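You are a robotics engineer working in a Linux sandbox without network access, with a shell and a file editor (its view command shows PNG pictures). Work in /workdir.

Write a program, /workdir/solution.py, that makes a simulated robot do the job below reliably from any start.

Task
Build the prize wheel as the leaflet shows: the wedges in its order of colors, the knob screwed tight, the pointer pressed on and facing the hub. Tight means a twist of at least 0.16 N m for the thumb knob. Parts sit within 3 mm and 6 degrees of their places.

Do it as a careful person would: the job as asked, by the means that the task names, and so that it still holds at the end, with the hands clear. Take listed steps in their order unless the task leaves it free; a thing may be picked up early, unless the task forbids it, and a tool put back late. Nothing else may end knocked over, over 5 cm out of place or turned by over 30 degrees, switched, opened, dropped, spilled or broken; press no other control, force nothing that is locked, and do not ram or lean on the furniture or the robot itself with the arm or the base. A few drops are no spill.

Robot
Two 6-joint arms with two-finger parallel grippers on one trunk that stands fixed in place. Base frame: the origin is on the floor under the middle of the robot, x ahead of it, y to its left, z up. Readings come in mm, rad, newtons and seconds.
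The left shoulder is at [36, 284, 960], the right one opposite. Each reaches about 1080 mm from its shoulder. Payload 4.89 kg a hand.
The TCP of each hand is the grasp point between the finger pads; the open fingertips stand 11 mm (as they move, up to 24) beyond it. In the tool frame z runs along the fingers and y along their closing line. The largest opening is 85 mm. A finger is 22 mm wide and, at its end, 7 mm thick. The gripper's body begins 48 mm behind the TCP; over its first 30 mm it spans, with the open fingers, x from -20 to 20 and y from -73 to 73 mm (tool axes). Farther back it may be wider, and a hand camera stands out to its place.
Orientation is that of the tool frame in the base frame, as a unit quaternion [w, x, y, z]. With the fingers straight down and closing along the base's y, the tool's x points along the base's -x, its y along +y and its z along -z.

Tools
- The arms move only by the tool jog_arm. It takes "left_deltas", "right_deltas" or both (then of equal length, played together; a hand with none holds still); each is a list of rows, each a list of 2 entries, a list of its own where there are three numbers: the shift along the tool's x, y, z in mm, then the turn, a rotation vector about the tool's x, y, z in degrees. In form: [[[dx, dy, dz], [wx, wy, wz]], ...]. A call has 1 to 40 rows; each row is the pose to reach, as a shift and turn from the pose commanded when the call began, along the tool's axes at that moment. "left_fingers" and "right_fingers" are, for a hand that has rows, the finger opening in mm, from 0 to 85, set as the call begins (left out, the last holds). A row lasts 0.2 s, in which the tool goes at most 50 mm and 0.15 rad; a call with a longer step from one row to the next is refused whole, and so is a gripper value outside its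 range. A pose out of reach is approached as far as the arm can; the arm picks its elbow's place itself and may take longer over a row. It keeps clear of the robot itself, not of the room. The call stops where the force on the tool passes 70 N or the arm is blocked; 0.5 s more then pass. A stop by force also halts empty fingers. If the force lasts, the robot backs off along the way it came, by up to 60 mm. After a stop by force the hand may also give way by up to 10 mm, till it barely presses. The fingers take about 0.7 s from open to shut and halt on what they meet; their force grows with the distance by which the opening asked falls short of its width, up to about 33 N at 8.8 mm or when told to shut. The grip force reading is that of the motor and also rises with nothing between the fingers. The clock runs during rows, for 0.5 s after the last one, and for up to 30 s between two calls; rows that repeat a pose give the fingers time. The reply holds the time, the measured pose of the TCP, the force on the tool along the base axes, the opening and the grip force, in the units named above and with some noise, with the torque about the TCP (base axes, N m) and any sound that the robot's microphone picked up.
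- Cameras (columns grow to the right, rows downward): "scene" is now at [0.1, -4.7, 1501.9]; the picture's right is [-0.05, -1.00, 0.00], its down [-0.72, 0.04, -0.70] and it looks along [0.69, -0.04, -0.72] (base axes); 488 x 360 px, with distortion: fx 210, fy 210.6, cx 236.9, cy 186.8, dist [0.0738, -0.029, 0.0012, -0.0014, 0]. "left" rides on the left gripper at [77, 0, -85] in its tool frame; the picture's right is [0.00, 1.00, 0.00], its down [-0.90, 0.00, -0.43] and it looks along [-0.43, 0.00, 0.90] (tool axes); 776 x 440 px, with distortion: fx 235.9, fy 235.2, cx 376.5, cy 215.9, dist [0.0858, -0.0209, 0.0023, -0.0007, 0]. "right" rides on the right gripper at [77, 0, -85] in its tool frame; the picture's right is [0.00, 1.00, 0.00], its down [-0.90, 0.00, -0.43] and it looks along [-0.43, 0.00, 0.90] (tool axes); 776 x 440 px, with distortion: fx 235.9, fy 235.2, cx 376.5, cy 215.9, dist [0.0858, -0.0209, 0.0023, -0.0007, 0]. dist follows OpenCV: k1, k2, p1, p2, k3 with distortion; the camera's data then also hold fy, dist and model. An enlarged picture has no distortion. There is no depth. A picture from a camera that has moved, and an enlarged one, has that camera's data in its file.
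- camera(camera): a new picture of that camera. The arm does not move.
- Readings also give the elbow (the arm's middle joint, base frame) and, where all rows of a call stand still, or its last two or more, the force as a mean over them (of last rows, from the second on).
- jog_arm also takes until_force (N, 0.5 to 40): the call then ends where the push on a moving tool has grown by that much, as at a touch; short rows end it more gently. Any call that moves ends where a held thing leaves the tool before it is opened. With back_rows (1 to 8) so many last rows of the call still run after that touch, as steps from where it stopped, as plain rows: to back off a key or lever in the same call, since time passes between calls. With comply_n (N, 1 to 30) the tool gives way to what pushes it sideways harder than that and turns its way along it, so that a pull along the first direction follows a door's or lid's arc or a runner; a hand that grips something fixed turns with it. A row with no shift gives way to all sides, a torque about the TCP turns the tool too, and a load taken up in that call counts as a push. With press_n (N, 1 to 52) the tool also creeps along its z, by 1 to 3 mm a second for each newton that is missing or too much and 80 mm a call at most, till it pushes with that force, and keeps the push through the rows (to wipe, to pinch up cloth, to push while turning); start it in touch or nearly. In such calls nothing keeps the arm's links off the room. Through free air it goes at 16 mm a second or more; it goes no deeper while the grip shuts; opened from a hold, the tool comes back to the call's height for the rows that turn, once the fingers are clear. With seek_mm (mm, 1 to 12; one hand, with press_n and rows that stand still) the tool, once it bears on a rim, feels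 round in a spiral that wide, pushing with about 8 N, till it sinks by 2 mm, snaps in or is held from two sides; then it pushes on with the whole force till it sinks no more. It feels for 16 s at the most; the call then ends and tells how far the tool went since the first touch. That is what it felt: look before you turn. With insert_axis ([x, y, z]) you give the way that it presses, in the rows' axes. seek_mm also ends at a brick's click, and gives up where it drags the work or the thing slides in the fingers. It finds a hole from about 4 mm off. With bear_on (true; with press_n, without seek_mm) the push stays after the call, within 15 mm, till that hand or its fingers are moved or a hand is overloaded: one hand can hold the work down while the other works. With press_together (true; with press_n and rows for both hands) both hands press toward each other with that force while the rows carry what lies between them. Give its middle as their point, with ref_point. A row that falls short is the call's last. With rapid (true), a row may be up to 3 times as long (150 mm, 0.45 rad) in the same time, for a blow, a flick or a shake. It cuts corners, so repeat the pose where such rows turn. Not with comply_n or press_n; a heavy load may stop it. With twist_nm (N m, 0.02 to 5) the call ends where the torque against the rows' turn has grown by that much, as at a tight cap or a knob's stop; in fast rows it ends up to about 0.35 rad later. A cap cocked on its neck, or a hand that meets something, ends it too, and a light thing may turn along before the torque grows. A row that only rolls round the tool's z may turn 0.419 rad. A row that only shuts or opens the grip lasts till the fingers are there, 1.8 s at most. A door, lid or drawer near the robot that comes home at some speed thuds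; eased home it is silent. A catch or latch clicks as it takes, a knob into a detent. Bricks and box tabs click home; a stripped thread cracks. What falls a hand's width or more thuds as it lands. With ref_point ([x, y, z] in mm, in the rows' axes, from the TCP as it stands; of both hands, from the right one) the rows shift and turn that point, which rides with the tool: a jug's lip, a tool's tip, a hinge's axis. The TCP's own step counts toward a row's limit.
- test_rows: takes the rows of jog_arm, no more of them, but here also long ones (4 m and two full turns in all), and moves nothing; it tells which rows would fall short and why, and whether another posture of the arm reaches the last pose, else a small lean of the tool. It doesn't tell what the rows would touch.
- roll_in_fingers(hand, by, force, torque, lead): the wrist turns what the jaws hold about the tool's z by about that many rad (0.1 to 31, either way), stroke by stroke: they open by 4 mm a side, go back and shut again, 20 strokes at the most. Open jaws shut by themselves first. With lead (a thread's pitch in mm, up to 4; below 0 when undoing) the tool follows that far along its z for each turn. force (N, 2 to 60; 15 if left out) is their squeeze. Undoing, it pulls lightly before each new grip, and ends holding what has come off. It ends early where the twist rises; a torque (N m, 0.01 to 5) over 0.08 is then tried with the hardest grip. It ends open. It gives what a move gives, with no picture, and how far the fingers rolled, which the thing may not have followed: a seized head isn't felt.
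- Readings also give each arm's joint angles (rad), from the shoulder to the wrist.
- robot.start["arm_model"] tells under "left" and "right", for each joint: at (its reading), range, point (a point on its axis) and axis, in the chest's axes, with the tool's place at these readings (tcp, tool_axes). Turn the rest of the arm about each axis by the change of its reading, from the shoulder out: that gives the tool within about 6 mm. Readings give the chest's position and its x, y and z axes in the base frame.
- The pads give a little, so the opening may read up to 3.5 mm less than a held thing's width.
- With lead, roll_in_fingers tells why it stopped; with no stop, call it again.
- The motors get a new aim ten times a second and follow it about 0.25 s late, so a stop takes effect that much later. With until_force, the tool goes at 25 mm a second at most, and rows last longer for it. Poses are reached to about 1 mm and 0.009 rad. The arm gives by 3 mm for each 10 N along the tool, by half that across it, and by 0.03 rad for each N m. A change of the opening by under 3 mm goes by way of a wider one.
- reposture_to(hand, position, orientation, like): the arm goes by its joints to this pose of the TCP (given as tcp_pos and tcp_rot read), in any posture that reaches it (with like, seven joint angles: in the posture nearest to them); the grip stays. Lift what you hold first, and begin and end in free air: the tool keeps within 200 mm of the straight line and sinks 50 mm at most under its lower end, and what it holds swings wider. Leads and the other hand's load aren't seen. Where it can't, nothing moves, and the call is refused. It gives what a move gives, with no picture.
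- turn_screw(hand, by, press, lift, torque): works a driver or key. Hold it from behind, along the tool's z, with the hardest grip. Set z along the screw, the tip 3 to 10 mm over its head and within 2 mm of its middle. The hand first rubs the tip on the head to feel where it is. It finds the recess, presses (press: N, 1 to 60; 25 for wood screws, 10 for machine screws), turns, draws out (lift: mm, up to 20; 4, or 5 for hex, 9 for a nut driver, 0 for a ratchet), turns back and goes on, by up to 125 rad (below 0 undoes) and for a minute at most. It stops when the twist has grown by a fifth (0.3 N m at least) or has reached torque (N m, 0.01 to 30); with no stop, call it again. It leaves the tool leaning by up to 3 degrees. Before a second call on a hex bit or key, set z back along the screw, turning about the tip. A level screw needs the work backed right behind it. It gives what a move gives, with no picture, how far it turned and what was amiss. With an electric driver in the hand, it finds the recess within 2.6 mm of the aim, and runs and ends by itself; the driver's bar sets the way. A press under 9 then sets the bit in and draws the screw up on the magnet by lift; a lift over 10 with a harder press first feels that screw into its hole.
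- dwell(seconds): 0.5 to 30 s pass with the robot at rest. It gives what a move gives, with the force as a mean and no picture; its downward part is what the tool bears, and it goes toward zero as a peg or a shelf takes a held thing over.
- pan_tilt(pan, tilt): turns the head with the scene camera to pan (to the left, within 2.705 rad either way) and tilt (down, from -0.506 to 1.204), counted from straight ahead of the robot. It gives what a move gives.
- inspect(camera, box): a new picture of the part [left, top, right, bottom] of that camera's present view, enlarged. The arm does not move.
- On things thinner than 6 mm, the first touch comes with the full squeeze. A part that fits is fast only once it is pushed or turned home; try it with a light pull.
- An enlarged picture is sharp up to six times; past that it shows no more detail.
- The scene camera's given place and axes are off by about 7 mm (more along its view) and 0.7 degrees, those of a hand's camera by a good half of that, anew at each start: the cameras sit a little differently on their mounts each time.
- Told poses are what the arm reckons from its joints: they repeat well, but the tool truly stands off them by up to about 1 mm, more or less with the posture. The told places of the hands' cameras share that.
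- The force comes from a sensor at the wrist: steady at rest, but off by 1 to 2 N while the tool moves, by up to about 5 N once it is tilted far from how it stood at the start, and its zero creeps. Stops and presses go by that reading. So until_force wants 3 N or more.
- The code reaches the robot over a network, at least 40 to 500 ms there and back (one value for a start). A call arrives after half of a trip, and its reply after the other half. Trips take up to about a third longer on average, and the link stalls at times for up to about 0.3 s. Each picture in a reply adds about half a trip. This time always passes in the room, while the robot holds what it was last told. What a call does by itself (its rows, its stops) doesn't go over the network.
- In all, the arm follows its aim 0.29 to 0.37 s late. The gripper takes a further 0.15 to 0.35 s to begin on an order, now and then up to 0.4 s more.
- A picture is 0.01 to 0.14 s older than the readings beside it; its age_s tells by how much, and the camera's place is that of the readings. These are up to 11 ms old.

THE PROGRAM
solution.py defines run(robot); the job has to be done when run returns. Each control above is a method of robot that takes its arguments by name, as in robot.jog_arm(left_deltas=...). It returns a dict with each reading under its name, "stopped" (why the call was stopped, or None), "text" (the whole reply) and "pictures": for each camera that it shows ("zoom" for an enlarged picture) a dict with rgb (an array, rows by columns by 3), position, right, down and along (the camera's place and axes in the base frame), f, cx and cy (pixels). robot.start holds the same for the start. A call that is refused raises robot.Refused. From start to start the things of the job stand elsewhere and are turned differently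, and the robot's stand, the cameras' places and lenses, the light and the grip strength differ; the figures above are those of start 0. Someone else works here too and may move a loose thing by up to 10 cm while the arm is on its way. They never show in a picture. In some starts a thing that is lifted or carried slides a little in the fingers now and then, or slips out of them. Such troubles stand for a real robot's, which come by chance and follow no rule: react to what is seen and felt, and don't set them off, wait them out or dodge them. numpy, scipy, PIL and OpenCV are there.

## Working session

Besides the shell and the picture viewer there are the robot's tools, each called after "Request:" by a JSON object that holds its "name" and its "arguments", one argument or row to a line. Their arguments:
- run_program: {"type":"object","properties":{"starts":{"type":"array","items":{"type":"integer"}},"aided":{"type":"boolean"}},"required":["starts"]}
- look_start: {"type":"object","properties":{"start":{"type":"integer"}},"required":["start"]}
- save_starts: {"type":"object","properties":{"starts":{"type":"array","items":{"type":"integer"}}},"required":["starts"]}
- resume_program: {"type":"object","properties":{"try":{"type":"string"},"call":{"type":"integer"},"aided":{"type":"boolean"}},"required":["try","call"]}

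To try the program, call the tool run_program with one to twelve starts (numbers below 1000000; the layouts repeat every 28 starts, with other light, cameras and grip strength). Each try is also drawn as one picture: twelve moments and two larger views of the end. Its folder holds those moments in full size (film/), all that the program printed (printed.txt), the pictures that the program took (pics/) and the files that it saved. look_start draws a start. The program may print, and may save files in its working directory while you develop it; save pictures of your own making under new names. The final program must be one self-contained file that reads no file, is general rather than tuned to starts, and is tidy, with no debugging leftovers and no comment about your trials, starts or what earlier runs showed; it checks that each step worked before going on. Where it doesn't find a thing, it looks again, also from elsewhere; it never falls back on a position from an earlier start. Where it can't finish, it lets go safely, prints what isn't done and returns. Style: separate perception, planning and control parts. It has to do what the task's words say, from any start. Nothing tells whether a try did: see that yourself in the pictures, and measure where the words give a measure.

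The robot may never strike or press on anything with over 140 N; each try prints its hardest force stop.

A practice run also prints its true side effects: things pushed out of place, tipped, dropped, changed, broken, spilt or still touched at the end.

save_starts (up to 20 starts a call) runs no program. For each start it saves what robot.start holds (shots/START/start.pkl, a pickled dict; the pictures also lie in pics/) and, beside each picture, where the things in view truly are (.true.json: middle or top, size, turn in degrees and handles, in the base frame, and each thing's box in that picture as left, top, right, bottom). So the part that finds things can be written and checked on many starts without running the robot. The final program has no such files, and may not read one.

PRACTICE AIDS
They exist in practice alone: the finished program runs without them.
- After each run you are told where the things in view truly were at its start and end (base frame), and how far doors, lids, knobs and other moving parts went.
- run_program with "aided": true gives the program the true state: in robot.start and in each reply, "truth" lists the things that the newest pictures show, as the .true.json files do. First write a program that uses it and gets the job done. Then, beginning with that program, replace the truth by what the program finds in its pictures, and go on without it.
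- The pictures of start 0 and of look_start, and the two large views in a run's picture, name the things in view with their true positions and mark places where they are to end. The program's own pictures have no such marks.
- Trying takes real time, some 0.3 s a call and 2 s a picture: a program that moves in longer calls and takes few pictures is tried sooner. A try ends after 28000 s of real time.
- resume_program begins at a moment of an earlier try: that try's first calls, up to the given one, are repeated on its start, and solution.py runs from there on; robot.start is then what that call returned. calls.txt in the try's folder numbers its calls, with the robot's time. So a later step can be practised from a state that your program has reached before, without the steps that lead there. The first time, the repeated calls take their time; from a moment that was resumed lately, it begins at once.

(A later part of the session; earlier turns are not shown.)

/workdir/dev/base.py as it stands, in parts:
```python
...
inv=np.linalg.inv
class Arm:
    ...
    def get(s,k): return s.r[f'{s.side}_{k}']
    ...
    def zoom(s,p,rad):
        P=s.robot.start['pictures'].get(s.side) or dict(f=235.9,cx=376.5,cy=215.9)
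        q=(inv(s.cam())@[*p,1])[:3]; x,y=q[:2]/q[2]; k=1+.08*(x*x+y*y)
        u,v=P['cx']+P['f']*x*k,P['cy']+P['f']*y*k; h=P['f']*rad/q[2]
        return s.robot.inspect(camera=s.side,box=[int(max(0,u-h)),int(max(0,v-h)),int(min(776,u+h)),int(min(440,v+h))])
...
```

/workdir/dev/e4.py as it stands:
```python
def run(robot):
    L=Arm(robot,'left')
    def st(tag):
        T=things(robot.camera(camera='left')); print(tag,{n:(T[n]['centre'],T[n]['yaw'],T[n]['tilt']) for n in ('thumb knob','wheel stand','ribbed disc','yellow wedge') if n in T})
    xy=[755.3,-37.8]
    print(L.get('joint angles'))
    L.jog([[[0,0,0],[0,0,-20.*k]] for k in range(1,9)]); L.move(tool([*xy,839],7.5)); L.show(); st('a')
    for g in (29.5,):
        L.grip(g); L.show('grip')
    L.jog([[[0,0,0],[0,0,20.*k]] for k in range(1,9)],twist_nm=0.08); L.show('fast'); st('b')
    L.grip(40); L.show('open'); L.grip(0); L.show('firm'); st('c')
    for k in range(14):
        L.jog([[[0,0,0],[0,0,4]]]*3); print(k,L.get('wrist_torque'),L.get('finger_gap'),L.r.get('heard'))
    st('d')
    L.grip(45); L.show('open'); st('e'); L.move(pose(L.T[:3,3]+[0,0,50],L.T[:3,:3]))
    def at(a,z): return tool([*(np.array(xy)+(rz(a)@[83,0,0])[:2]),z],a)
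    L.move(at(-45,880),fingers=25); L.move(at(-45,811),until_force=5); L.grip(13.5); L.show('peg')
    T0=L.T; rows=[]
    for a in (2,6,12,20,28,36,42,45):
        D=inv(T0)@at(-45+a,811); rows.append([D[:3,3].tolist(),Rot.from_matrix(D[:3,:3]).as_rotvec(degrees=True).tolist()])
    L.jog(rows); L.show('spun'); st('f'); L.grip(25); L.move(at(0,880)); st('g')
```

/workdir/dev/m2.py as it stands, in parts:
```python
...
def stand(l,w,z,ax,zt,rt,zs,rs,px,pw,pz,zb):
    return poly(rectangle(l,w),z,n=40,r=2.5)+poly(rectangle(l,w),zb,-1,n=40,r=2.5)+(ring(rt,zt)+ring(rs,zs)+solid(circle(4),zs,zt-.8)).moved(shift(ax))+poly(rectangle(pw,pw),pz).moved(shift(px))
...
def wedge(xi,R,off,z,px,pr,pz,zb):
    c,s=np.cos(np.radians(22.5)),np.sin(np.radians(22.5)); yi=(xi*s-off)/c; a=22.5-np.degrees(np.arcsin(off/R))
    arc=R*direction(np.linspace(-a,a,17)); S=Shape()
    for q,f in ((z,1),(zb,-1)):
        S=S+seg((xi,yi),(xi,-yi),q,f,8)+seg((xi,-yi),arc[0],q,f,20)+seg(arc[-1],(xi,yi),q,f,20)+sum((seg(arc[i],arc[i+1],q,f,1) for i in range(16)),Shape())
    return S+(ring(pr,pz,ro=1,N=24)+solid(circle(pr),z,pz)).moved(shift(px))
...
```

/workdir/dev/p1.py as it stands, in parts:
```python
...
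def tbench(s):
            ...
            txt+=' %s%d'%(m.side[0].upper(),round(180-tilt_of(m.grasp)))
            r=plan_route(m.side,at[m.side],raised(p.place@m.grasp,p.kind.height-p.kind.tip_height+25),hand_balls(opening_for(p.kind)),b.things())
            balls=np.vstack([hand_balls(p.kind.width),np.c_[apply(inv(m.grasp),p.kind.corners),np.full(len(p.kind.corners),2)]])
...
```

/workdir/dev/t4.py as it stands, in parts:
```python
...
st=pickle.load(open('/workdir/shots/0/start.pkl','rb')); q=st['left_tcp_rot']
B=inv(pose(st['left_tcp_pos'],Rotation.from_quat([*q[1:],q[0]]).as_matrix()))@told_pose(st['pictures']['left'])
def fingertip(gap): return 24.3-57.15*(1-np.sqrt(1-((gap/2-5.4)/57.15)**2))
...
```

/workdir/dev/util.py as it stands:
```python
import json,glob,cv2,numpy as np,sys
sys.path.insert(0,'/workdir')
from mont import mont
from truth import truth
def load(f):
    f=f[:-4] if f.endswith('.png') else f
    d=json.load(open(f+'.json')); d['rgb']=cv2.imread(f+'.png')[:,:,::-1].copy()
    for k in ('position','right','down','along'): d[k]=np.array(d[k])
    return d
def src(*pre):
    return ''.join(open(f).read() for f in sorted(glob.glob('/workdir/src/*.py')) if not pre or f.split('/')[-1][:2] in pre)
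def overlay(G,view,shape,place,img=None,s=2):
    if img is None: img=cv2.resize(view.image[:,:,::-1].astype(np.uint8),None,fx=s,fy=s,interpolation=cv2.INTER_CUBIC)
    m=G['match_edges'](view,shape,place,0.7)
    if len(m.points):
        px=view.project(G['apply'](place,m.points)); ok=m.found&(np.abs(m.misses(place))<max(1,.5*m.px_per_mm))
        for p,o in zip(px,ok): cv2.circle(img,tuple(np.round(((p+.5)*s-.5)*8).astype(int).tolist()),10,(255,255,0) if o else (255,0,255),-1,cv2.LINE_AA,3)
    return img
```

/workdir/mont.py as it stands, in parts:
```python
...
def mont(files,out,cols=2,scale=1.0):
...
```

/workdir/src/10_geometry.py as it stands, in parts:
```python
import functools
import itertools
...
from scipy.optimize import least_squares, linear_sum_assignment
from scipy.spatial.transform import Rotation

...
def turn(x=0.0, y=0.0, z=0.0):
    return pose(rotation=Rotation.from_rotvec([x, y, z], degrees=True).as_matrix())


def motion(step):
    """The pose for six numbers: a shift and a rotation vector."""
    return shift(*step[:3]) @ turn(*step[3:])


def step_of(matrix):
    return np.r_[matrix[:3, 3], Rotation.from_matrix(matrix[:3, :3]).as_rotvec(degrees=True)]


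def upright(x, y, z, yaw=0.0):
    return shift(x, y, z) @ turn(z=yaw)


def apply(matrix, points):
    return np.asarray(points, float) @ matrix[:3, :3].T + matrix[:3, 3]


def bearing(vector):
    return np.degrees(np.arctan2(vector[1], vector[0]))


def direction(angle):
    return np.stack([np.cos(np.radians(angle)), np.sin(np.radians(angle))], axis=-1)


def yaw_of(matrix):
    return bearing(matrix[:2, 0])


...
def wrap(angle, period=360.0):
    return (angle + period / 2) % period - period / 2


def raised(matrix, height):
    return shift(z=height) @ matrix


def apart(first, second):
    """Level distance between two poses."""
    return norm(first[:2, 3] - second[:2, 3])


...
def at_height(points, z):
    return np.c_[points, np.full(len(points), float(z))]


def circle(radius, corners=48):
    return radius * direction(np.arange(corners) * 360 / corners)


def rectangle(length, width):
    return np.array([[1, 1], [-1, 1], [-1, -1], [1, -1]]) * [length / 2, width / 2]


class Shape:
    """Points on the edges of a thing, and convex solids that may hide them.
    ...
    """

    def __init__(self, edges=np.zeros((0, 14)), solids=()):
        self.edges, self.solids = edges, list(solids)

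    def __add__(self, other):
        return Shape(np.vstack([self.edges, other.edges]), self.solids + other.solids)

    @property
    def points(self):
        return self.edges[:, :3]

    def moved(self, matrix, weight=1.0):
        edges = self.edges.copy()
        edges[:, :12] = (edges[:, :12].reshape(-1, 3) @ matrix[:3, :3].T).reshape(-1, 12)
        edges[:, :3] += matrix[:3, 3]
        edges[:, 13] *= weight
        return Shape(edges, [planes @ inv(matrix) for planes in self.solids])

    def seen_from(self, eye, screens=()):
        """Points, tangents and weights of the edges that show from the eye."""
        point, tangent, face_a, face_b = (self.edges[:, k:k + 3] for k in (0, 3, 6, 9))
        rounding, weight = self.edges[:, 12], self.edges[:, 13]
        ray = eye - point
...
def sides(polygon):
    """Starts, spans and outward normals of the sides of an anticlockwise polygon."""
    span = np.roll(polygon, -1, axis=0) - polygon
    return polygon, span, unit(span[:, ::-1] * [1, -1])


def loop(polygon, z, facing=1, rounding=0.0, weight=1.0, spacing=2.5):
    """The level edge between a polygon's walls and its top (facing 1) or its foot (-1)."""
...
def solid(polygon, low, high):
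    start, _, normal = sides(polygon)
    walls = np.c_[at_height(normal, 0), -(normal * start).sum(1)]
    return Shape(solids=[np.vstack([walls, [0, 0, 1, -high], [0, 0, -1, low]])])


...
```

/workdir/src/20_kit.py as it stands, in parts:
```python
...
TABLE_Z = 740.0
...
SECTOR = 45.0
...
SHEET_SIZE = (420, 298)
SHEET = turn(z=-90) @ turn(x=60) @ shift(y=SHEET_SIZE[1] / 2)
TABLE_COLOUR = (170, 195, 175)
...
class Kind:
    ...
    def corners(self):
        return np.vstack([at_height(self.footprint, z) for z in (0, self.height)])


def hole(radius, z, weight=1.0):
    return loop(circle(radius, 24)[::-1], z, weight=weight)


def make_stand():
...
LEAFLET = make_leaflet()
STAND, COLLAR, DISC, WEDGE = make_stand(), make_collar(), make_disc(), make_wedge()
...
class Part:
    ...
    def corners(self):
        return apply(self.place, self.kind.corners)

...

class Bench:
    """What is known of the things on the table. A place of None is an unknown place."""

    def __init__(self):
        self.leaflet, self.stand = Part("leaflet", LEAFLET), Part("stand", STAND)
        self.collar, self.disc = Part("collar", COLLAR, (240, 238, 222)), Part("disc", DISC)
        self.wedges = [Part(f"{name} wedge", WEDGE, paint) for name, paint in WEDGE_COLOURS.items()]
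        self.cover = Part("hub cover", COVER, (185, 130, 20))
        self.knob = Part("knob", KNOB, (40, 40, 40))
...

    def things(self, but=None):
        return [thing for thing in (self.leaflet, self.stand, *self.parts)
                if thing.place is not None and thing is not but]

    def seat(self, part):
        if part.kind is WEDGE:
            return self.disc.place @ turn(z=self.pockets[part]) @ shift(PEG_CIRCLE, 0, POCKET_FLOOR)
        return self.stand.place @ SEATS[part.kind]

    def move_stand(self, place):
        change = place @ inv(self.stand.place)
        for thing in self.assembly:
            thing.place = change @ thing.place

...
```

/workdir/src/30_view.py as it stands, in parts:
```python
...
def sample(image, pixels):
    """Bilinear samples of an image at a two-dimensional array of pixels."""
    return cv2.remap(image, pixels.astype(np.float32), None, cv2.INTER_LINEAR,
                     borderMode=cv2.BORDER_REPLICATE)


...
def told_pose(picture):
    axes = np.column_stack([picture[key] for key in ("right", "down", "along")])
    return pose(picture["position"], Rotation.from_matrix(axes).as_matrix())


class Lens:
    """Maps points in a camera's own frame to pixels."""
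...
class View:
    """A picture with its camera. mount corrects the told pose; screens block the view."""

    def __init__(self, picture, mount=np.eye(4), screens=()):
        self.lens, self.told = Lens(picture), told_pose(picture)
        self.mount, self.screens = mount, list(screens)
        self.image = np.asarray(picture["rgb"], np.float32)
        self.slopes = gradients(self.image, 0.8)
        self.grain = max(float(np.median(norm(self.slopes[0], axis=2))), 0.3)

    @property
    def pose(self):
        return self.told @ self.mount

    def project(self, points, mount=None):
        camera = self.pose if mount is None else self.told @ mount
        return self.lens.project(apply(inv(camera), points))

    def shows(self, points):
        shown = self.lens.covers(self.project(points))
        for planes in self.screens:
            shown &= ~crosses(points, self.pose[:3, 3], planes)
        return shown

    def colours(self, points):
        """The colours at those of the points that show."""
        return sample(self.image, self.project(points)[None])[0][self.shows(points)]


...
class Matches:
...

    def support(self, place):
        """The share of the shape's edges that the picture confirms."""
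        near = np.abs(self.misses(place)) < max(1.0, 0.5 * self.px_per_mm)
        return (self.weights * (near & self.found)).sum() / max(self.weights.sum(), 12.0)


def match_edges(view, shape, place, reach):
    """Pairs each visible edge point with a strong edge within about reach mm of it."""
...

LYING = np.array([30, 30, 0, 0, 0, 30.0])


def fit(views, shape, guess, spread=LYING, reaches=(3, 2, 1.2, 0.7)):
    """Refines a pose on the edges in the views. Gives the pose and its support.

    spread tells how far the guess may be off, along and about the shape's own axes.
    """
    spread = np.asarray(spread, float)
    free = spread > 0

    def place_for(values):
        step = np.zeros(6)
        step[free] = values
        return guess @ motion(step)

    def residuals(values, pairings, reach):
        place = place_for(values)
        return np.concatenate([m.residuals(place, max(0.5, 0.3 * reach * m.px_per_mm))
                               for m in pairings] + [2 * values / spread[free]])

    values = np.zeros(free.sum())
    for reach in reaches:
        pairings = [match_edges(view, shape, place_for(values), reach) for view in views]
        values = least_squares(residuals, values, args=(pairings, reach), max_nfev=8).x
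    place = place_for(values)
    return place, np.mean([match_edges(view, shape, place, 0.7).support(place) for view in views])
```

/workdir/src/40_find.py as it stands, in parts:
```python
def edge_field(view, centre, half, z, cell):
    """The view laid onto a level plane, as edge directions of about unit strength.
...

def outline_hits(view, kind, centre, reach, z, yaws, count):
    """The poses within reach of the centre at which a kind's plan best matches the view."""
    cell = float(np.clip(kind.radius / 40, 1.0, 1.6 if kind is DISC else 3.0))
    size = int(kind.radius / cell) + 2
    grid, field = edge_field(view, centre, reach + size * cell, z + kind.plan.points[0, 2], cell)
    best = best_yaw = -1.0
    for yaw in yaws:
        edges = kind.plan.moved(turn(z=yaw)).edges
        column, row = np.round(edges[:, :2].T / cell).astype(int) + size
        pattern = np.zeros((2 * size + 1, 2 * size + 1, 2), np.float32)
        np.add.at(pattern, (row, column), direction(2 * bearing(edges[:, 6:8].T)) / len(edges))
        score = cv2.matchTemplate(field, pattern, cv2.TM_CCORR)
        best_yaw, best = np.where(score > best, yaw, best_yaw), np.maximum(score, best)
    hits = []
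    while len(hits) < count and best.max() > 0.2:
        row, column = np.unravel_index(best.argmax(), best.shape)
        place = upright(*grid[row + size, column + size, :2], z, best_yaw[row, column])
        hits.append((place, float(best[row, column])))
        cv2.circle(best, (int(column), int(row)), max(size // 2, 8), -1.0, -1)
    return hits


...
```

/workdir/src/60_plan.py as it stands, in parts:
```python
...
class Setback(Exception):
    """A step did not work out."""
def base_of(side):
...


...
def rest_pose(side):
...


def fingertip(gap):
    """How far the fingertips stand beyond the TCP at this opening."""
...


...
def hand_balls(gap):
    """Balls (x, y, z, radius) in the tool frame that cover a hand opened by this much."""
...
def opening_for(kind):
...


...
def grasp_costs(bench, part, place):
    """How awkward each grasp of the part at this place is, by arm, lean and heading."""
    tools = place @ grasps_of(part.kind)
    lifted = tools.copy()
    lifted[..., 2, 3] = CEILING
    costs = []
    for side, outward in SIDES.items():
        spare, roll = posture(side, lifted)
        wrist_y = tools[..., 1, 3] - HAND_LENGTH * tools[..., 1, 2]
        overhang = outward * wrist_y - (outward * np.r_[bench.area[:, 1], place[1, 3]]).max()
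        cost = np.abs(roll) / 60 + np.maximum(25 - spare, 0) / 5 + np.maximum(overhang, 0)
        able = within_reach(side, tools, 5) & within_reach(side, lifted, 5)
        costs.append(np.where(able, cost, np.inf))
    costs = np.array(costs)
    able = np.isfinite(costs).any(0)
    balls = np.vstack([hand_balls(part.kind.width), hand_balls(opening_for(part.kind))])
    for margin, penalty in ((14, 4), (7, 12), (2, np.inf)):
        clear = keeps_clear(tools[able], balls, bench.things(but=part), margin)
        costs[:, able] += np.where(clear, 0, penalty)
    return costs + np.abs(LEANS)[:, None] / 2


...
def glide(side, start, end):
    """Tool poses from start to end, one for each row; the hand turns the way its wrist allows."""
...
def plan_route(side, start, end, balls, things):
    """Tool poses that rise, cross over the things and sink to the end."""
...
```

```bash
cd /workdir && python3 - <<'E'
p='src/30_view.py'; s=open(p).read()
s=s.replace('''    """A picture with its camera. mount corrects the told pose; screens block the view."""

    def __init__(self, picture, mount=np.eye(4), screens=()):
        self.lens, self.told = Lens(picture), told_pose(picture)
        self.mount, self.screens = mount, list(screens)
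''','''    """A picture with its camera.

    mount corrects the told pose and balance the colours; screens are solids in the way.
    """

    def __init__(self, picture, mount=np.eye(4), balance=np.ones(3)):
        self.lens, self.told = Lens(picture), told_pose(picture)
        self.mount, self.balance, self.screens = mount, balance, []
''')
s=s.replace('''    def project(self, points, mount=None):
        camera''','''    def behind(self, solids):
        view = copy.copy(self)
        view.screens = self.screens + solids
        return view

    def project(self, points, mount=None):
        camera''')
s=s.replace("return sample(self.image, self.project(points)[None])[0][self.shows(points)]","return sample(self.image, self.project(points)[None])[0][self.shows(points)] * self.balance")
s=s.replace('''    def support(self, place):
        """The share of the shape's edges that the picture confirms."""
        near = np.abs(self.misses(place))''','''    def support(self, place, mount=None):
        """The share of the shape's edges that the picture confirms."""
        near = np.abs(self.misses(place, mount))''')
i=s.index('LYING = ')
s=s[:i]+'''LYING = np.array([30, 30, 0, 0, 0, 30.0])
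ANY_WAY = np.array([30, 30, 15, 5, 5, 30.0])


def fit(view, shape, guess, spread=LYING, reaches=(3, 2, 1.2, 0.7)):
    """Refines a pose on the edges in the view. Gives the pose and its support.

    spread tells how far the guess may be off, along and about the shape's own axes.
    """
    free = spread > 0

    def place_for(values):
        step = np.zeros(6)
        step[free] = values
        return guess @ motion(step)

    def residuals(values, matches, reach):
        scale = max(0.5, 0.3 * reach * matches.px_per_mm)
        return np.r_[matches.residuals(place_for(values), scale), 2 * values / spread[free]]

    values = np.zeros(free.sum())
    for reach in reaches:
        matches = match_edges(view, shape, place_for(values), reach)
        values = least_squares(residuals, values, args=(matches, reach), method="lm", max_nfev=40).x
    place = place_for(values)
    return place, match_edges(view, shape, place, 0.7).support(place)


def measure(view, shape, expected):
    """Fits a pose freely, but keeps the expected height and tilt where they differ by mere noise."""
    place, _ = fit(view, shape, expected, ANY_WAY, (4, 3, 2, 1.2, 0.7))
    step, spread = step_of(inv(expected) @ place), ANY_WAY.copy()
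    if norm(step[3:5]) < 2:
        spread[3:5] = 0
        if abs(step[2]) < 1.5:
            spread[2] = 0
    return fit(view, shape, expected @ motion(step * (spread > 0)), spread, (2, 1.2, 0.7))


'''
open(p,'w').write(s)
p='src/10_geometry.py'; s=open(p).read()
s=s.replace("import functools","import copy\nimport functools")
s=s.replace('''def circle(''','''def widened(points, margin):
    return (points[:, None] + at_height(circle(margin, 8), 0)).reshape(-1, 3)


def circle(''')
open(p,'w').write(s)
p='src/40_find.py'; s=open(p).read()
i=s.index('def outline_hits')
s=s[:i]+'''def outline_hits(view, kind, centre, reach, count, z=TABLE_Z):
    """The poses within reach of the centre where a kind's plan shows best, each with its clarity."""
    cell = float(np.clip(kind.radius / 40, 1.0, 1.6 if kind is DISC else 3.0))
    size = int(kind.radius / cell) + 2
    grid, field = edge_field(view, centre, reach + size * cell, z + kind.plan.points[0, 2], cell)
    best = best_yaw = -1.0
    for yaw in np.arange(0, kind.period or 1, np.clip(240 / kind.radius, 2, 9)):
        edges = kind.plan.moved(turn(z=yaw)).edges
        column, row = np.round(edges[:, :2].T / cell).astype(int) + size
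        pattern = np.zeros((2 * size + 1, 2 * size + 1, 2), np.float32)
        np.add.at(pattern, (row, column), direction(2 * bearing(edges[:, 6:8].T)) / len(edges))
        score = cv2.matchTemplate(field, pattern, cv2.TM_CCORR)
        best_yaw, best = np.where(score > best, yaw, best_yaw), np.maximum(score, best)
    hits = []
    while len(hits) < count and best.max() > 0.2:
        row, column = np.unravel_index(best.argmax(), best.shape)
        place = upright(*grid[row + size, column + size, :2], z, best_yaw[row, column])
        if view.shows(apply(place, kind.plan.points)).mean() > 0.5:
            hits.append((place, float(best[row, column])))
        cv2.circle(best, (int(column), int(row)), max(size // 2, 8), -1.0, -1)
    if kind is STAND:
        half_turn = upright(2 * kind.footprint[:, 0].mean(), 0, 0, 180)
        hits += [(place @ half_turn, clarity) for place, clarity in hits]
    return hits


# How a paint may look on a top face and on a side: its range of brightness, and the most glare.
LIGHTINGS = (((0.5, 1.2), 180), ((0.33, 1.1), 50))


def paint_miss(colours, paint, gains, glare):
    """How far colours lie from the nearest look of a paint."""
    gain, haze = np.meshgrid(np.linspace(*gains, 14), np.arange(0, glare + 1, 12))
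    looks = ((gain.reshape(-1, 1) * paint) ** 1.5 + haze.reshape(-1, 1) ** 1.5) ** (1 / 1.5)
    return KDTree(np.minimum(looks, 255)).query(np.minimum(colours, 255))[0]


def colour_miss(view, part, place):
    """How unlike the part's paint the view is at that place."""
    faces = [view.colours(apply(place, points)) for points in part.kind.faces]
    misses = [paint_miss(np.median(colours, axis=0), part.colour, *lighting)
              for colours, lighting in zip(faces, LIGHTINGS) if len(colours)]
    return np.mean(misses) if misses else 0.0


def colour_balance(view, centre):
    """The gains that give the table around a point its known colour."""
    around = np.vstack([circle(radius) + centre for radius in range(120, 300, 15)])
    return TABLE_COLOUR / np.median(view.colours(at_height(around, TABLE_Z)), axis=0)


@dataclass(eq=False)
class Sighting:
    view: View
    place: np.ndarray
    support: float
    clarity: float = 1.0

    @property
    def merit(self):
        return self.support * self.clarity

    def doubt(self, part):
        """Below zero where this may well be the part."""
        return colour_miss(self.view, part, self.place) / 120 + 0.2 - self.merit


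def search(view, kind, centre, reach, count, z=TABLE_Z):
    """Sightings of things of one kind that stand upright near a point."""
    spread = ANY_WAY * [1, 1, 1, 0.3, 0.3, 1]
    return [Sighting(view, *fit(view, kind.shape, place, spread), clarity)
            for place, clarity in outline_hits(view, kind, centre, reach, count, z)]


def assign(parts, sightings):
    """Pairs parts of one kind with their sightings; parts without one are left out."""
    def middle(sighting):
        return apply(sighting.place, parts[0].kind.plan.points.mean(0))

    distinct = []
    for sighting in sorted(sightings, key=lambda sighting: -sighting.merit):
        if all(norm((middle(sighting) - middle(other))[:2]) > 35 for other in distinct):
            distinct.append(sighting)
    doubts = np.array([[min(sighting.doubt(part), 0) for sighting in distinct] for part in parts])
    return {parts[row]: distinct[column] for row, column in zip(*linear_sum_assignment(doubts))
            if doubts[row, column] < 0}


def find_parts(patches, parts):
    """Sightings of the parts that lie on the table, in views that come with their middles."""
    found = {}
    for kind in dict.fromkeys(part.kind for part in parts):
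        alike = [part for part in parts if part.kind is kind]
        count = {STAND: 1, DISC: 1, WEDGE: 10}.get(kind, 4)
        found |= assign(alike, [sighting for view, centre in patches
                                for sighting in search(view, kind, centre, 330, count)])
    return found


def recognise(view, part, reach, heights):
    """The best sighting of the part near its last place, or None."""
    def doubt(sighting):
        return sighting.doubt(part)

    best = Sighting(view, *measure(view, part.kind.shape, part.place))
    if best.support < 0.8 or doubt(best) > -0.35:
        hits = [hit for z in heights
                for hit in outline_hits(view, part.kind, part.place[:2, 3], reach, 6, z)]
        hits.sort(key=lambda hit: colour_miss(view, part, hit[0]) / 120 - hit[1])
        best = min([best] + [Sighting(view, *measure(view, part.kind.shape, place))
                             for place, _ in hits[:2 + len(heights)]], key=doubt)
    best.place = part.kind.twin(best.place, part.place)
    return best if best.support > 0.6 and doubt(best) < -0.2 else None


def calibrate(sightings, known=()):
    """A camera's mount from (part, sighting) pairs, given that the parts lie on the table.

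    Gives the mount, the parts' places and the worst loss of support. Known parts stay put.
    """
    parts = list(dict.fromkeys(part for part, _ in sightings))
    pairings = [(part, match_edges(seen.view, part.kind.shape, seen.place, 0.7))
                for part, seen in sightings]
    spread = np.r_[10, 10, 15, 1, 1, 1, np.repeat([0.1 if p in known else 100 for p in parts], 3)]

    def unpack(values):
        steps = zip(parts, values[6:].reshape(-1, 3))
        return motion(values[:6]), {p: p.place @ upright(x, y, 0, yaw) for p, (x, y, yaw) in steps}

    def residuals(values, scale):
        mount, places = unpack(values)
        misses = [matches.residuals(places[part], scale, mount) for part, matches in pairings]
        return np.concatenate(misses + [2 * values / spread])

    values = np.zeros(len(spread))
    for scale in (100, 1):
        values = least_squares(residuals, values, args=(scale,), max_nfev=15).x
    mount, places = unpack(values)
    loss = max(seen.support - matches.support(places[part], mount)
               for (part, matches), (_, seen) in zip(pairings, sightings))
    return mount, places, loss


def find_leaflet(view, stand):
    """The pose of the white sheet behind the stand, or None."""
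    pale = cv2.GaussianBlur((view.image * view.balance).min(2).astype(np.float32), (0, 0), 1.5)
    border = loop(rectangle(*SHEET_SIZE), 0, spacing=50).moved(SHEET).edges
    feet = np.array(list(itertools.product(range(80, 400, 7), range(-220, 221, 7)))) + stand[:2, 3]
    options = []
    for yaw in range(-30, 31, 3):
        inside, outside = (
            sample(pale, view.project(at_height(feet, TABLE_Z)[:, None]
                                      + apply(turn(z=yaw), border[:, :3] + out * border[:, 6:9])))
            for out in (-4, 5))
        contrast = np.tanh((inside - outside) / 60).mean(1)
        options.append((contrast.max(), *feet[contrast.argmax()], TABLE_Z, yaw))
    contrast, *best = max(options)
    return upright(*best) if contrast > 0.3 else None


def read_leaflet(view, place, wedges):
    """The bearing of each wedge in the leaflet's view from above, with the pointer at 0; or None."""
    across, up = (np.arange(-size / 2, size / 2, 1.5) for size in SHEET_SIZE)
    grid = np.stack(np.meshgrid(across, up, [0.0]), axis=-1)[:, :, 0]
    page = sample(view.image, view.project(apply(place @ SHEET, grid)))
    page *= 245 / np.percentile(page, 75, axis=(0, 1))
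    misses = np.minimum([paint_miss(page, wedge.colour, (0.65, 1.15), 40) for wedge in wedges], 100)
    options = []
    for radius in (11, 14, 18):     # of the ring of samples, in the page's cells
        by_sector = np.zeros((8, *misses.shape), np.float32)
        for k, side, scale in itertools.product(range(8), (-10, 0, 10), (0.85, 1.15)):
            right, above = np.round(radius * scale * direction(SECTOR * k + side)).astype(int)
            by_sector[k] += np.roll(misses, (-above, -right), axis=(1, 2)) / 6
        total = by_sector.min(0).sum(0)
        row, column = np.unravel_index(total.argmin(), total.shape)
        options.append((total.min(), by_sector[:, :, row, column].copy()))
    table = min(options, key=lambda option: option[0])[1]
    sectors, colours = linear_sum_assignment(table)
    if table[sectors, colours].max() > 45 or (table.argmin(1) != colours).sum() > 1:
        return None
    return {wedges[colour]: SECTOR * sector for sector, colour in zip(sectors, colours)}


'''
open(p,'w').write(s)
p='src/10_geometry.py'; s=open(p).read()
s=s.replace("from scipy.spatial.transform","from scipy.spatial import KDTree\nfrom scipy.spatial.transform")
open(p,'w').write(s)
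p='src/20_kit.py'; s=open(p).read()
s=s.replace('''        return np.vstack([at_height(self.footprint, z) for z in (0, self.height)])
''','''        return np.vstack([at_height(self.footprint, z) for z in (0, self.height)])

    def twin(self, place, like):
        """Of the poses that look the same as the place, the one turned most like the other."""
        angle = yaw_of(inv(place) @ like)
        return place @ turn(z=angle - wrap(angle, self.period or 1e-6))
''')
s=s.replace('''class Bench:''','''def solids_of(things):
    return [planes for thing in things for planes in thing.solids]


def shape_of(things, frame):
    return sum((thing.kind.shape.moved(inv(frame) @ thing.place) for thing in things), Shape())


class Bench:''')
s=s.replace('''    def things(self, but=None):
        return [thing for thing in (self.leaflet, self.stand, *self.parts)
                if thing.place is not None and thing is not but]
''','''    @property
    def wheel(self):
        return [part for part in (self.disc, *self.wedges, self.cover) if part.fitted]

    def all_but(self, *others):
        return [thing for thing in (self.leaflet, self.stand, *self.parts)
                if thing.place is not None and thing not in others]
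''')
open(p,'w').write(s)
for p in ('src/60_plan.py','dev/p1.py'):
    s=open(p).read(); s=s.replace('things(but=','all_but(').replace('b.things()','b.all_but()'); open(p,'w').write(s)
E
cat > dev/l1.py <<'E'
from p1 import *
exec(src('30','40'))
ims=[]; L={}
for s,f in [(s,sorted(glob.glob(f'/workdir/runs/008_start{s}/pics/*zoom.png'))[-1]) for s in (14,18,20,3)]+[(0,'/workdir/runs/003_start0/pics/001_zoom')]+[(s,f'/workdir/shots/{s}/pics/000_scene') for s in range(28)]:
    b=tbench(s); v=View(load(f)); v.balance=colour_balance(View(load(f'/workdir/shots/{s}/pics/000_scene')),[850,-50]); t0=time.time()
    pl=find_leaflet(v,b.stand.place); t1=time.time()
    if pl is None: print(s,'none'); continue
    r=read_leaflet(v,pl,b.wedges); L[s]=pl
    print(s,(pl-b.stand.place)[:2,3],round(yaw_of(pl)),r and all(wrap(r[w]-b.pockets[w])==0 for w in r),'%.1f %.1f'%(t1-t0,time.time()-t1),v.balance)
    if 'zoom' in f: ims.append(overlay(globals(),v,LEAFLET.shape,pl,s=1))
mont(ims,'/tmp/m.png',3,1); pickle.dump(L,open('leaf.pkl','wb'))
E
cd dev && python3 l1.py
```

```text
14 [178.  11.] 0 True 0.4 0.2 [1. 1. 1.]
18 [248. -24.] 0 True 0.3 0.3 [1.2 1.2 1.2]
20 [269. -38.] -6 True 0.3 0.2 [1.3 1.3 1.4]
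3 [178. -10.] -6 True 0.2 0.2 [2.2 2.3 2.5]
0 [234. -10.] -15 True 0.2 0.2 [1.7 1.7 1.8]
0 [227. -10.] -15 None 0.2 0.2 [1.7 1.7 1.8]
1 [290.  67.] 12 None 0.2 0.2 [1.5 1.5 1.5]
2 [276. -17.] 3 None 0.3 0.3 [1.7 1.6 1.6]
3 [171. -10.] -6 None 0.2 0.2 [2.2 2.3 2.5]
4 [220. -94.] -9 True 0.2 0.3 [1.5 1.4 1.4]
5 [227. -38.] 15 None 0.2 0.3 [1.5 1.5 1.5]
6 [220.  53.] -6 None 0.2 0.2 [1.4 1.5 1.7]
7 [248.  32.] 0 None 0.2 0.2 [1.3 1.4 1.4]
8 [227. -10.] -3 None 0.2 0.3 [1.2 1.2 1.2]
9 [262. -38.] -6 None 0.3 0.3 [1.6 1.6 1.7]
10 [297.  46.] -9 None 0.3 0.2 [1.7 1.6 1.6]
11 [199. -38.] 0 None 0.2 0.2 [1.4 1.5 1.6]
12 [227. -80.] 3 None 0.2 0.2 [1.3 1.3 1.3]
13 [206. -38.] -6 None 0.2 0.2 [1.9 1.8 1.7]
14 [171.  11.] 0 None 0.2 0.2 [1. 1. 1.]
15 [213. -31.] -3 None 0.2 0.2 [1.6 1.6 1.6]
16 [213. 109.] 6 None 0.2 0.2 [1.7 1.6 1.6]
17 [157.  -3.] 3 None 0.2 0.2 [1.4 1.4 1.5]
18 none
19 [269. -38.] -3 None 0.2 0.2 [1.5 1.6 1.6]
20 [248. -52.] -3 None 0.2 0.3 [1.3 1.3 1.4]
21 [255. -24.] -3 None 0.2 0.2 [1.4 1.5 1.5]
22 [164.  -3.] 3 None 0.3 0.3 [1.5 1.5 1.5]
23 [262. -94.] 0 None 0.2 0.2 [1.3 1.3 1.3]
24 [248. -59.] 3 None 0.2 0.2 [1.4 1.4 1.4]
25 [199. -10.] -3 True 0.2 0.2 [1.4 1.4 1.3]
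26 [241.   4.] 0 None 0.2 0.2 [1.5 1.7 1.9]
27 [220.   4.] 0 None 0.2 0.2 [2.  1.8 1.8]
```

```bash
cd /workdir && cat > src/70_arm.py <<'E'
# ======================================================================
# Control
# ======================================================================

TOUCH_FORCE = 5.0


class Eye:
    """A camera, with what has been learnt of its mount and its colours."""

    def __init__(self, robot, name, carrier=np.eye(4)):
        picture = robot.start["pictures"][name]
        self.robot, self.name, self.lens = robot, name, Lens(picture)
        self.bracket = inv(carrier) @ told_pose(picture)
        self.mount, self.balance = np.eye(4), np.ones(3)

    def look(self, points, carrier=np.eye(4)):
        """An enlarged view that takes in the points."""
        pixels = self.lens.project(apply(inv(carrier @ self.bracket @ self.mount), points))
        low = np.clip(pixels.min(0), 0, self.lens.size * 5 // 6)
        high = np.clip(pixels.max(0), low + 20, self.lens.size)
        reply = self.robot.inspect(camera=self.name, box=[int(edge) for edge in (*low, *high)])
        return View(reply["pictures"]["zoom"], self.mount, self.balance)


class Arm:
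    """One arm with its gripper and its camera."""

    def __init__(self, robot, side, bench):
        self.robot, self.side, self.bench = robot, side, bench
        self.reply = robot.start
        self.aim = self.pose    # the commanded pose, from which rows count
        self.order = None       # the commanded opening
        self.load = None        # the part in the fingers
        self.hold = None        # its pose in the tool frame
        self.eye = Eye(robot, side, self.pose)

    def reading(self, name):
        return np.array(self.reply[f"{self.side}_{name}"], float)

    @property
    def pose(self):
        rotation = Rotation.from_quat(np.roll(self.reading("tcp_rot"), -1))
        return pose(self.reading("tcp_pos"), rotation.as_matrix())

    @property
    def gap(self):
        return float(self.reading("finger_gap"))

    def look(self, points):
        tip = fingertip(self.gap)
        hand = solid(rectangle(42, 150), -80, tip - 38)
        for side in (1, -1):
            hand += solid(rectangle(25, 16) + [0, side * (self.gap / 2 + 7)], -40, tip + 1)
        return self.eye.look(points, self.pose).behind(hand.moved(self.pose).solids)

    def jog(self, tools, gap=None, **options):
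        """One call, with a row for each pose."""
        rows = [step_of(inv(self.aim) @ tool).reshape(2, 3).tolist() for tool in tools]
        if gap not in (None, self.order):
            self.order = options[f"{self.side}_fingers"] = float(gap)
        self.reply = self.robot.jog_arm(**{f"{self.side}_deltas": rows}, **options)
        error = step_of(inv(tools[-1]) @ self.pose)
        arrived = not self.reply["stopped"] and norm(error) < 2
        self.aim = tools[-1] @ motion(error * (0.25 if arrived else 1))
        if self.load:
            self.load.place = self.pose @ self.hold
            if abs(self.gap - self.load.kind.width + 1) > 4:
                self.load = None
                raise Setback("the fingers don't hold it")

    def follow(self, tools, gap=None, **options):
        """Runs through the poses. Tells whether nothing stopped it."""
        while tools:
            turns = [norm(step_of(inv(self.aim) @ tool)[3:]) for tool in tools[:40]]
            count = next((k + 1 for k, angle in enumerate(turns) if angle > 150), len(turns))
            self.jog(tools[:count], gap, **options)
            if self.reply["stopped"]:
                return False
            tools = tools[count:]
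        return True

    def move(self, end, **options):
        return self.follow(glide(self.side, self.aim, end) + [end], **options)

    def feel(self, end):
        """Goes straight to the end or to a touch. Gives the height that is left."""
        self.move(end, until_force=TOUCH_FORCE)
        return self.pose[2, 3] - end[2, 3]

    def travel(self, end, gap=None):
        """Goes to the end by a clear route."""
        balls = np.vstack([hand_balls(self.gap), hand_balls(gap or self.gap)])
        if self.load:
            balls = np.vstack([balls, load_balls(self.load.kind, self.hold)])
        route = plan_route(self.side, self.aim, end, balls, self.bench.all_but(self.load))
        self.follow(route, gap)
        if norm(step_of(inv(end) @ self.pose)) > 5:
            raise Setback(f"the {self.side} arm fell short ({self.reply['stopped']})")

    def grip(self, gap):
        self.jog([self.aim], gap)

    def release(self, gap):
        self.load = None
        self.grip(gap)

    def press(self, force, **options):
        down = self.aim[:3, :3].T @ -UP
        self.jog([self.aim] * 8, press_n=force, insert_axis=down.tolist(), **options)
        self.aim = self.pose


class Scout:
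    """Keeps the bench up to date by looking."""

    def __init__(self, robot, bench):
        self.bench, self.scene = bench, Eye(robot, "scene")
        self.arms = {side: Arm(robot, side, bench) for side in SIDES}

    def park(self, but=None):
        for side, arm in self.arms.items():
            if side != but and apart(arm.pose, rest_pose(side)) > 10:
                arm.travel(rest_pose(side))

    def take_arm(self, side):
        """One arm works at a time."""
        self.park(but=side)
        return self.arms[side]

    def nearest_arm(self, point):
        return self.take_arm("left" if point[1] > 0 else "right")

    def take_stock(self):
        """Finds the kit, reads the leaflet and calibrates the three cameras."""
        bench = self.bench
        self.park()
        self.scene.balance = self.scene.balance * colour_balance(*self.patch(PATCHES[1]))
        self.survey()
        self.place_leaflet()
        models = [self.calibrate_hand(side) for side in SIDES]
        found = self.survey(known=models)
        self.scene.mount, places, loss = calibrate(list(found.items()), known=models)
        if norm(self.scene.mount[:3, 3]) > 60 or not all(model in found for model in models):
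            self.scene.mount = np.eye(4)
            raise Setback("the cameras disagree")
        for part, place in places.items():
            part.place = place
        self.learn_order(self.place_leaflet())

    def patch(self, centre):
        return self.scene.look(at_height(rectangle(*PATCH_SIZE) + centre, TABLE_Z)), centre

    def survey(self, known=()):
        """Looks over the table from the head. Parts that don't show keep their last places."""
        bench, stand = self.bench, self.bench.stand
        self.park()
        patches = [self.patch(centre) for centre in PATCHES]
        found = {}
        for group in ([stand], [bench.disc], bench.parts):
            seen = find_parts(patches, [part for part in group if not part.fitted and part not in found])
            found |= seen
            for part in seen.keys() - known:
                if part is stand and stand.place is not None:
                    bench.move_stand(on_table(seen[part]))
                else:
                    part.place = on_table(seen[part])
            if stand not in found:
                raise Setback("the stand doesn't show")
            screens = solids_of(bench.assembly if stand in seen else seen)
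            patches = [(view.behind(screens), centre) for view, centre in patches]
        if len(bench.assembly) == 1:
            bench.area = np.vstack([part.corners[:, :2] for part in found])
        return found

    def place_leaflet(self):
        behind = list(itertools.product((100, 450), (-330, 330), (0, 270)))
        view = self.scene.look(self.bench.stand.place[:3, 3] + behind)
        self.bench.leaflet.place = find_leaflet(view, self.bench.stand.place)
        if self.bench.leaflet.place is None:
            raise Setback("the leaflet doesn't show")
        return view

    def learn_order(self, view):
        """Reads the wedges' pockets. The leaflet's steps fill them clockwise from its top left."""
        bench, place = self.bench, self.bench.leaflet.place
        page = apply(place, LEAFLET.shape.points)
        pockets = read_leaflet(self.scene.look(page), place, bench.wedges)
        if not pockets:
            arm = self.nearest_arm(place[:3, 3])
            arm.travel(plan_lookout(bench, arm.side, place[:3, 3], 240, lean=45))
            pockets = read_leaflet(arm.look(page), place, bench.wedges)
        if not pockets:
            raise Setback("the leaflet can't be read")
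        bench.pockets = pockets
        bench.wedges.sort(key=lambda wedge: (3 * SECTOR - pockets[wedge]) % 360)
        print("Leaflet, clockwise:", ", ".join(wedge.name for wedge in bench.wedges))

    def calibrate_hand(self, side):
        """Looks at a near, sharp-edged part from several sides. Gives that part."""
        bench, arm = self.bench, self.take_arm(side)
        model = min((part for part in bench.all_but() if part.kind in (DISC, WEDGE)),
                    key=lambda part: norm(part.place[:3, 3] - base_of(side)))
        sightings = []
        for distance, swivel, lean in ((150, 0, 0), (70, -90, 0), (70, 0, -20), (70, 90, 0), (90, 0, 25)):
            centre = model.place[:3, 3]
            arm.travel(plan_lookout(bench, side, centre + 20 * UP, distance, swivel, lean), 85)
            if not sightings:
                around = arm.look(widened(model.corners, 200))
                arm.eye.balance = arm.eye.balance * colour_balance(around, centre[:2])
            sightings.append((model, self.sight(arm, model, 25 if sightings else 130)))
            model.place = on_table(sightings[-1][1])
        mount, places, loss = calibrate(sightings)
        if loss > 0.4:
            raise Setback(f"the {side} camera's views disagree")
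        arm.eye.mount, model.place = mount, places[model]
        return model

    def sight(self, arm, part, reach=15, heights=(TABLE_Z,)):
        """Finds a part anew near its last place, with a hand's camera."""
        view = arm.look(widened(part.corners, reach))
        if part not in self.bench.assembly:
            view = view.behind(solids_of(self.bench.assembly))
        sighting = recognise(view, part, reach, heights)
        if sighting is None:
            raise Setback(f"the {part.name} is not where it was")
        part.place = sighting.place
        return sighting

    def scour(self, part):
        """Searches with the hands' cameras, around the part's last place and then all over."""
        area = self.bench.area
        spots = [] if part.place is None else [part.place[:2, 3], part.place[:2, 3] + [60, 0]]
        spots += itertools.product(*(np.arange(axis.min() + 60, axis.max(), 190) for axis in area.T))
        for spot in spots:
            arm = self.nearest_arm(spot)
            part.place = upright(*spot, TABLE_Z)
            try:
                arm.travel(plan_lookout(self.bench, arm.side, part.place[:3, 3], 190), 85)
                return self.sight(arm, part, 110, TABLE_Z + np.arange(0, 70, 9))
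            except Setback:
                part.place = None
        raise Setback(f"the {part.name} is nowhere to be seen")

    def sight_load(self, arm):
        """Measures how the part now sits in the fingers."""
        part = arm.load
        view = arm.look(widened(part.corners, 6))
        place, support = measure(view, part.kind.shape, part.place)
        if support < 0.5:
            raise Setback("it has shifted too far in the fingers")
        part.place = part.kind.twin(place, part.place)
        arm.hold = inv(arm.pose) @ part.place

    def sight_work(self, arm, part):
        """Measures the wheel, or the stand, that the part is to go on."""
        bench = self.bench
        on_wheel = part.kind in (WEDGE, COVER, KNOB)
        body = bench.wheel if on_wheel else [bench.stand]
        others = [thing for thing in (*bench.assembly, arm.load) if thing and thing not in body]
        view = arm.look(widened(body[0].corners, 6)).behind(solids_of(others))
        place, support = fit(view, shape_of(body, body[0].place), body[0].place,
                             reaches=(6, 4, 3, 2, 1.2, 0.7))
        if support < 0.5:
            raise Setback("the stand or the wheel has moved")
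        (bench.move_wheel if on_wheel else bench.move_stand)(place)


E
cat > src/80_build.py <<'E'
ATTEMPTS = 6
KNOB_TWIST = 0.28   # N m; safely over the 0.16 that counts as tight
THREAD_LENGTH = 7.5


class Builder:
    """Carries out the leaflet's steps."""

    def __init__(self, robot):
        self.troubles = (Setback, robot.Refused)
        self.bench = Bench()
        self.scout = Scout(robot, self.bench)

    def build(self):
        try:
            self.persist("the kit", self.scout.take_stock)
            for part in self.bench.loose:
                self.persist(part.name, lambda: self.install(part), lambda: self.regroup(part))
                print(f"Fitted: {part.name}")
        except self.troubles as trouble:
            print(f"Giving up: {trouble}")
        self.withdraw()
        missing = ", ".join(part.name for part in self.bench.loose)
        print(f"Not fitted: {missing}" if missing else "The prize wheel is complete.")

    def persist(self, subject, step, recover=lambda: None):
        for attempt in range(ATTEMPTS):
            try:
                if attempt:
                    recover()
                return step()
            except self.troubles as trouble:
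                print(f"Trouble with {subject}: {trouble}")
        raise Setback(f"{ATTEMPTS} attempts at {subject} failed")

    def regroup(self, part):
        """Empties the hands and finds out where everything is now."""
        for arm in self.scout.arms.values():
            self.empty(arm)
        if part not in self.scout.survey():
            self.scout.scour(part)

    def withdraw(self):
        for arm in self.scout.arms.values():
            try:
                self.empty(arm)
                arm.travel(rest_pose(arm.side), 85)
            except self.troubles as trouble:
                print(f"The {arm.side} hand could not withdraw: {trouble}")

    def empty(self, arm):
        if arm.load:
            self.set_down(arm, plan_set_down(self.bench, arm.side, arm.load, arm.hold))
        elif arm.order == 0:
            arm.release(min(arm.gap + 14, 85))

    def install(self, part):
        if part.place is None:
            self.scout.scour(part)
        if not self.is_started(part):
            arm, goal = self.fetch(part)
            self.insert(arm, part, goal)
            self.let_go(arm)
        if part.kind is KNOB:
            self.screw(part)
        self.check(part)
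        part.place, part.fitted = part.kind.twin(self.bench.seat(part), part.place), True

    def offset(self, part):
        """The part's shift and turn from its seat."""
        return step_of(inv(part.kind.twin(self.bench.seat(part), part.place)) @ part.place)

    def is_started(self, part):
        """Whether the part has no need of being carried: it is in place, or the knob on its thread."""
        offset = self.offset(part)
        return (norm(offset[:2]) < 2 and norm(offset[3:5]) < 4 and abs(offset[5]) < 4
                and offset[2] < 2)

    def check(self, part):
        pass

    def approach(self, part, plan):
        """Brings an open hand round the part, looking first. Gives the arm and the planned move."""
        for _ in range(3):
            move, expected = plan(self.bench, part), part.place
            arm = self.scout.take_arm(move.side)
            arm.travel(raised(expected @ move.grasp, hover_for(part.kind)), opening_for(part.kind))
            self.scout.sight(arm, part)
            if norm(step_of(inv(expected) @ part.place)) < 5:
                grasp = part.place @ move.grasp
                arm.move(raised(grasp, hover_for(part.kind) - 15))
                if arm.feel(grasp) > 2:
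                    raise Setback("the fingers met something")
                return arm, move
        raise Setback("it doesn't stay put")

    def fetch(self, part):
        """Picks the part up in a grasp that serves at its seat. Gives the arm and the goal."""
        for _ in range(3):
            arm, move = self.approach(part, plan_move)
            arm.load, arm.hold = part, inv(move.grasp)
            arm.grip(0)
            arm.move(raised(arm.aim, 15))
            if apart(move.goal, self.bench.seat(part)) < 1:
                return arm, move.goal
            self.set_down(arm, move.goal)
        raise Setback("no grasp gets it to its seat")

    def set_down(self, arm, goal):
        arm.travel(raised(goal @ inv(arm.hold), 20))
        arm.feel(raised(goal @ inv(arm.hold), -5))
        self.let_go(arm)

    def let_go(self, arm):
        part = arm.load
        arm.release(opening_for(part.kind))
        arm.move(raised(arm.aim, hover_for(part.kind)))
        self.scout.sight(arm, part)

    def insert(self, arm, part, goal):
        """Lines the held part up over its seat by eye, and slides it down by feel."""
        def home():
            return part.kind.twin(self.bench.seat(part), goal) @ inv(arm.hold)

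        slack = 1.8 + THREAD_LENGTH * (part.kind is KNOB)
        for _ in range(3):
            arm.travel(raised(home(), max(part.kind.entry + 14, 36)))
            self.scout.sight_load(arm)
            self.scout.sight_work(arm, part)
            arm.move(raised(home(), max(part.kind.entry + 6, 16)))
            left = arm.feel(raised(home(), -3))
            for _ in range(2):
                if left > slack:
                    arm.press(8, seek_mm=3)
                    left = arm.feel(raised(arm.aim, home()[2, 3] - arm.aim[2, 3] - 3))
            if left <= slack:
                return
        raise Setback("it doesn't go down to its seat")


def run(robot):
    Builder(robot).build()
E
sed -i "s|c=T\['wheel stand'\]\['centre'\]; b.leaflet.place=.*|b.leaflet.place=pickle.load(open('/workdir/dev/leaf.pkl','rb'))[s]|" dev/p1.py; cd dev; python3 p1.py | cut -c1-200
```

```text
0 2s 481 7.2 col R0 | poi R0
1 2s 508 7.3 col R0 | yel L0 | blu R5 | ora L0 | pur R15
2 2s 510 7.3 blu R20 | gre R20 | pur R15 | poi L20
3 4s 578 7.3 col R0 | dis L15 | yel R20 | blu R15 R20 | whi R10 | pur R10 | hub R0 | kno L15 | poi R0
4 2s 518 7.3 yel R10 | blu R10 | gre R5 | pur R5
5 2s 469 7.3 col R0 | blu R5 | whi L0 | hub R0 | kno R0 | poi L10
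6 12s 607 7.1 blu R30 L0 | whi L0 | red R20 L0 | ora L10 | bla L15 | gre R10 L15 | pur L5
7 2s 510 7.3 col R0 | dis L5 | yel R20 | blu R30 | whi R10 | gre R5 | pur R10 | hub R0 | kno L5 | poi R20
8 2s 589 7.2 yel R35 | blu R30 | whi L15 | red R5 | gre R10 | pur R20 | poi L20
9 4s 553 7.3 col L5 | dis L5 | yel R0 R45 | blu R40 | whi L20 | red R10 | ora R30 | bla R5 | gre R25 | pur R30 | hub L5 | kno L5 | poi L0 R15
10 8s 614 7.3 yel R30 | blu R30 L20 | whi R15 | ora R10 | gre R5 | pur R20 | poi L0 R0
11 10s 608 7.2 col L5 | dis L10 | yel R30 | blu R5 R15 | whi L0 | red R10 | ora R20 | bla R40 | gre R15 L15 | pur R30 L25 | hub L10 | kno L5
12 2s 481 7.3 col R0 | yel R5 | blu R5 | hub R0 | kno R0 | poi R10
13 2s 484 7.3 yel R5 | blu R5 | poi R10
14 6s 569 7.2 yel R35 | blu L15 | whi L15 | red R5 | gre R5 L0 | pur L20 | poi L20
15 2s 564 7.3 yel R30 | blu R25 | whi L0 | gre R15 | pur L5
16 5s 578 7.2 col L10 | blu R20 | bla R5 | gre R0 L5 | pur R10
17 1s 489 7.2 col R5 | dis L25 | yel R15 | bla R15 | gre R25 | pur R25 | hub R5 | kno L25
18 2s 455 7.3 yel R5 | blu R20 | whi L0 | red R25 | ora R15 | gre R20 | poi L20
19 2s 452 7.2 yel L15 | blu R15 | whi L0 | bla L0 | pur R10
20 1s 528 7.2 col L20 | dis L20 | blu R5 | red R5 | ora R15 | bla R15 | gre R5 | hub R5 | kno L20 | poi L10
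21 2s 508 7.3 col R0 | yel R10 | blu R10 | poi L15
22 2s 425 7.2 yel L5 | blu L20 | whi L0 | red L0 | ora R5 | bla R10 | gre R20 | pur L25
23 5s 537 7.2 yel L10 | blu R35 | whi L5 | red R5 | bla R5 | gre R25 L0 | pur L15
24 5s 531 7.3 yel L35 | blu R45 | whi L5 | red R5 | bla R5 | gre R20 L0 | pur L20
25 2s 479 7.2 blu R5 | whi L5 | red R5 | gre L0 | pur R5 | poi L25
26 2s 506 7.3 yel R20 | blu R20 | whi R5 | red R30 | ora R10 | gre R25 | pur R15 | poi L15
27 2s 490 7.3 dis L5 | yel R5 | blu R35 | whi L0 | red R25 | ora R10 | gre R20 | poi L0 L20
```

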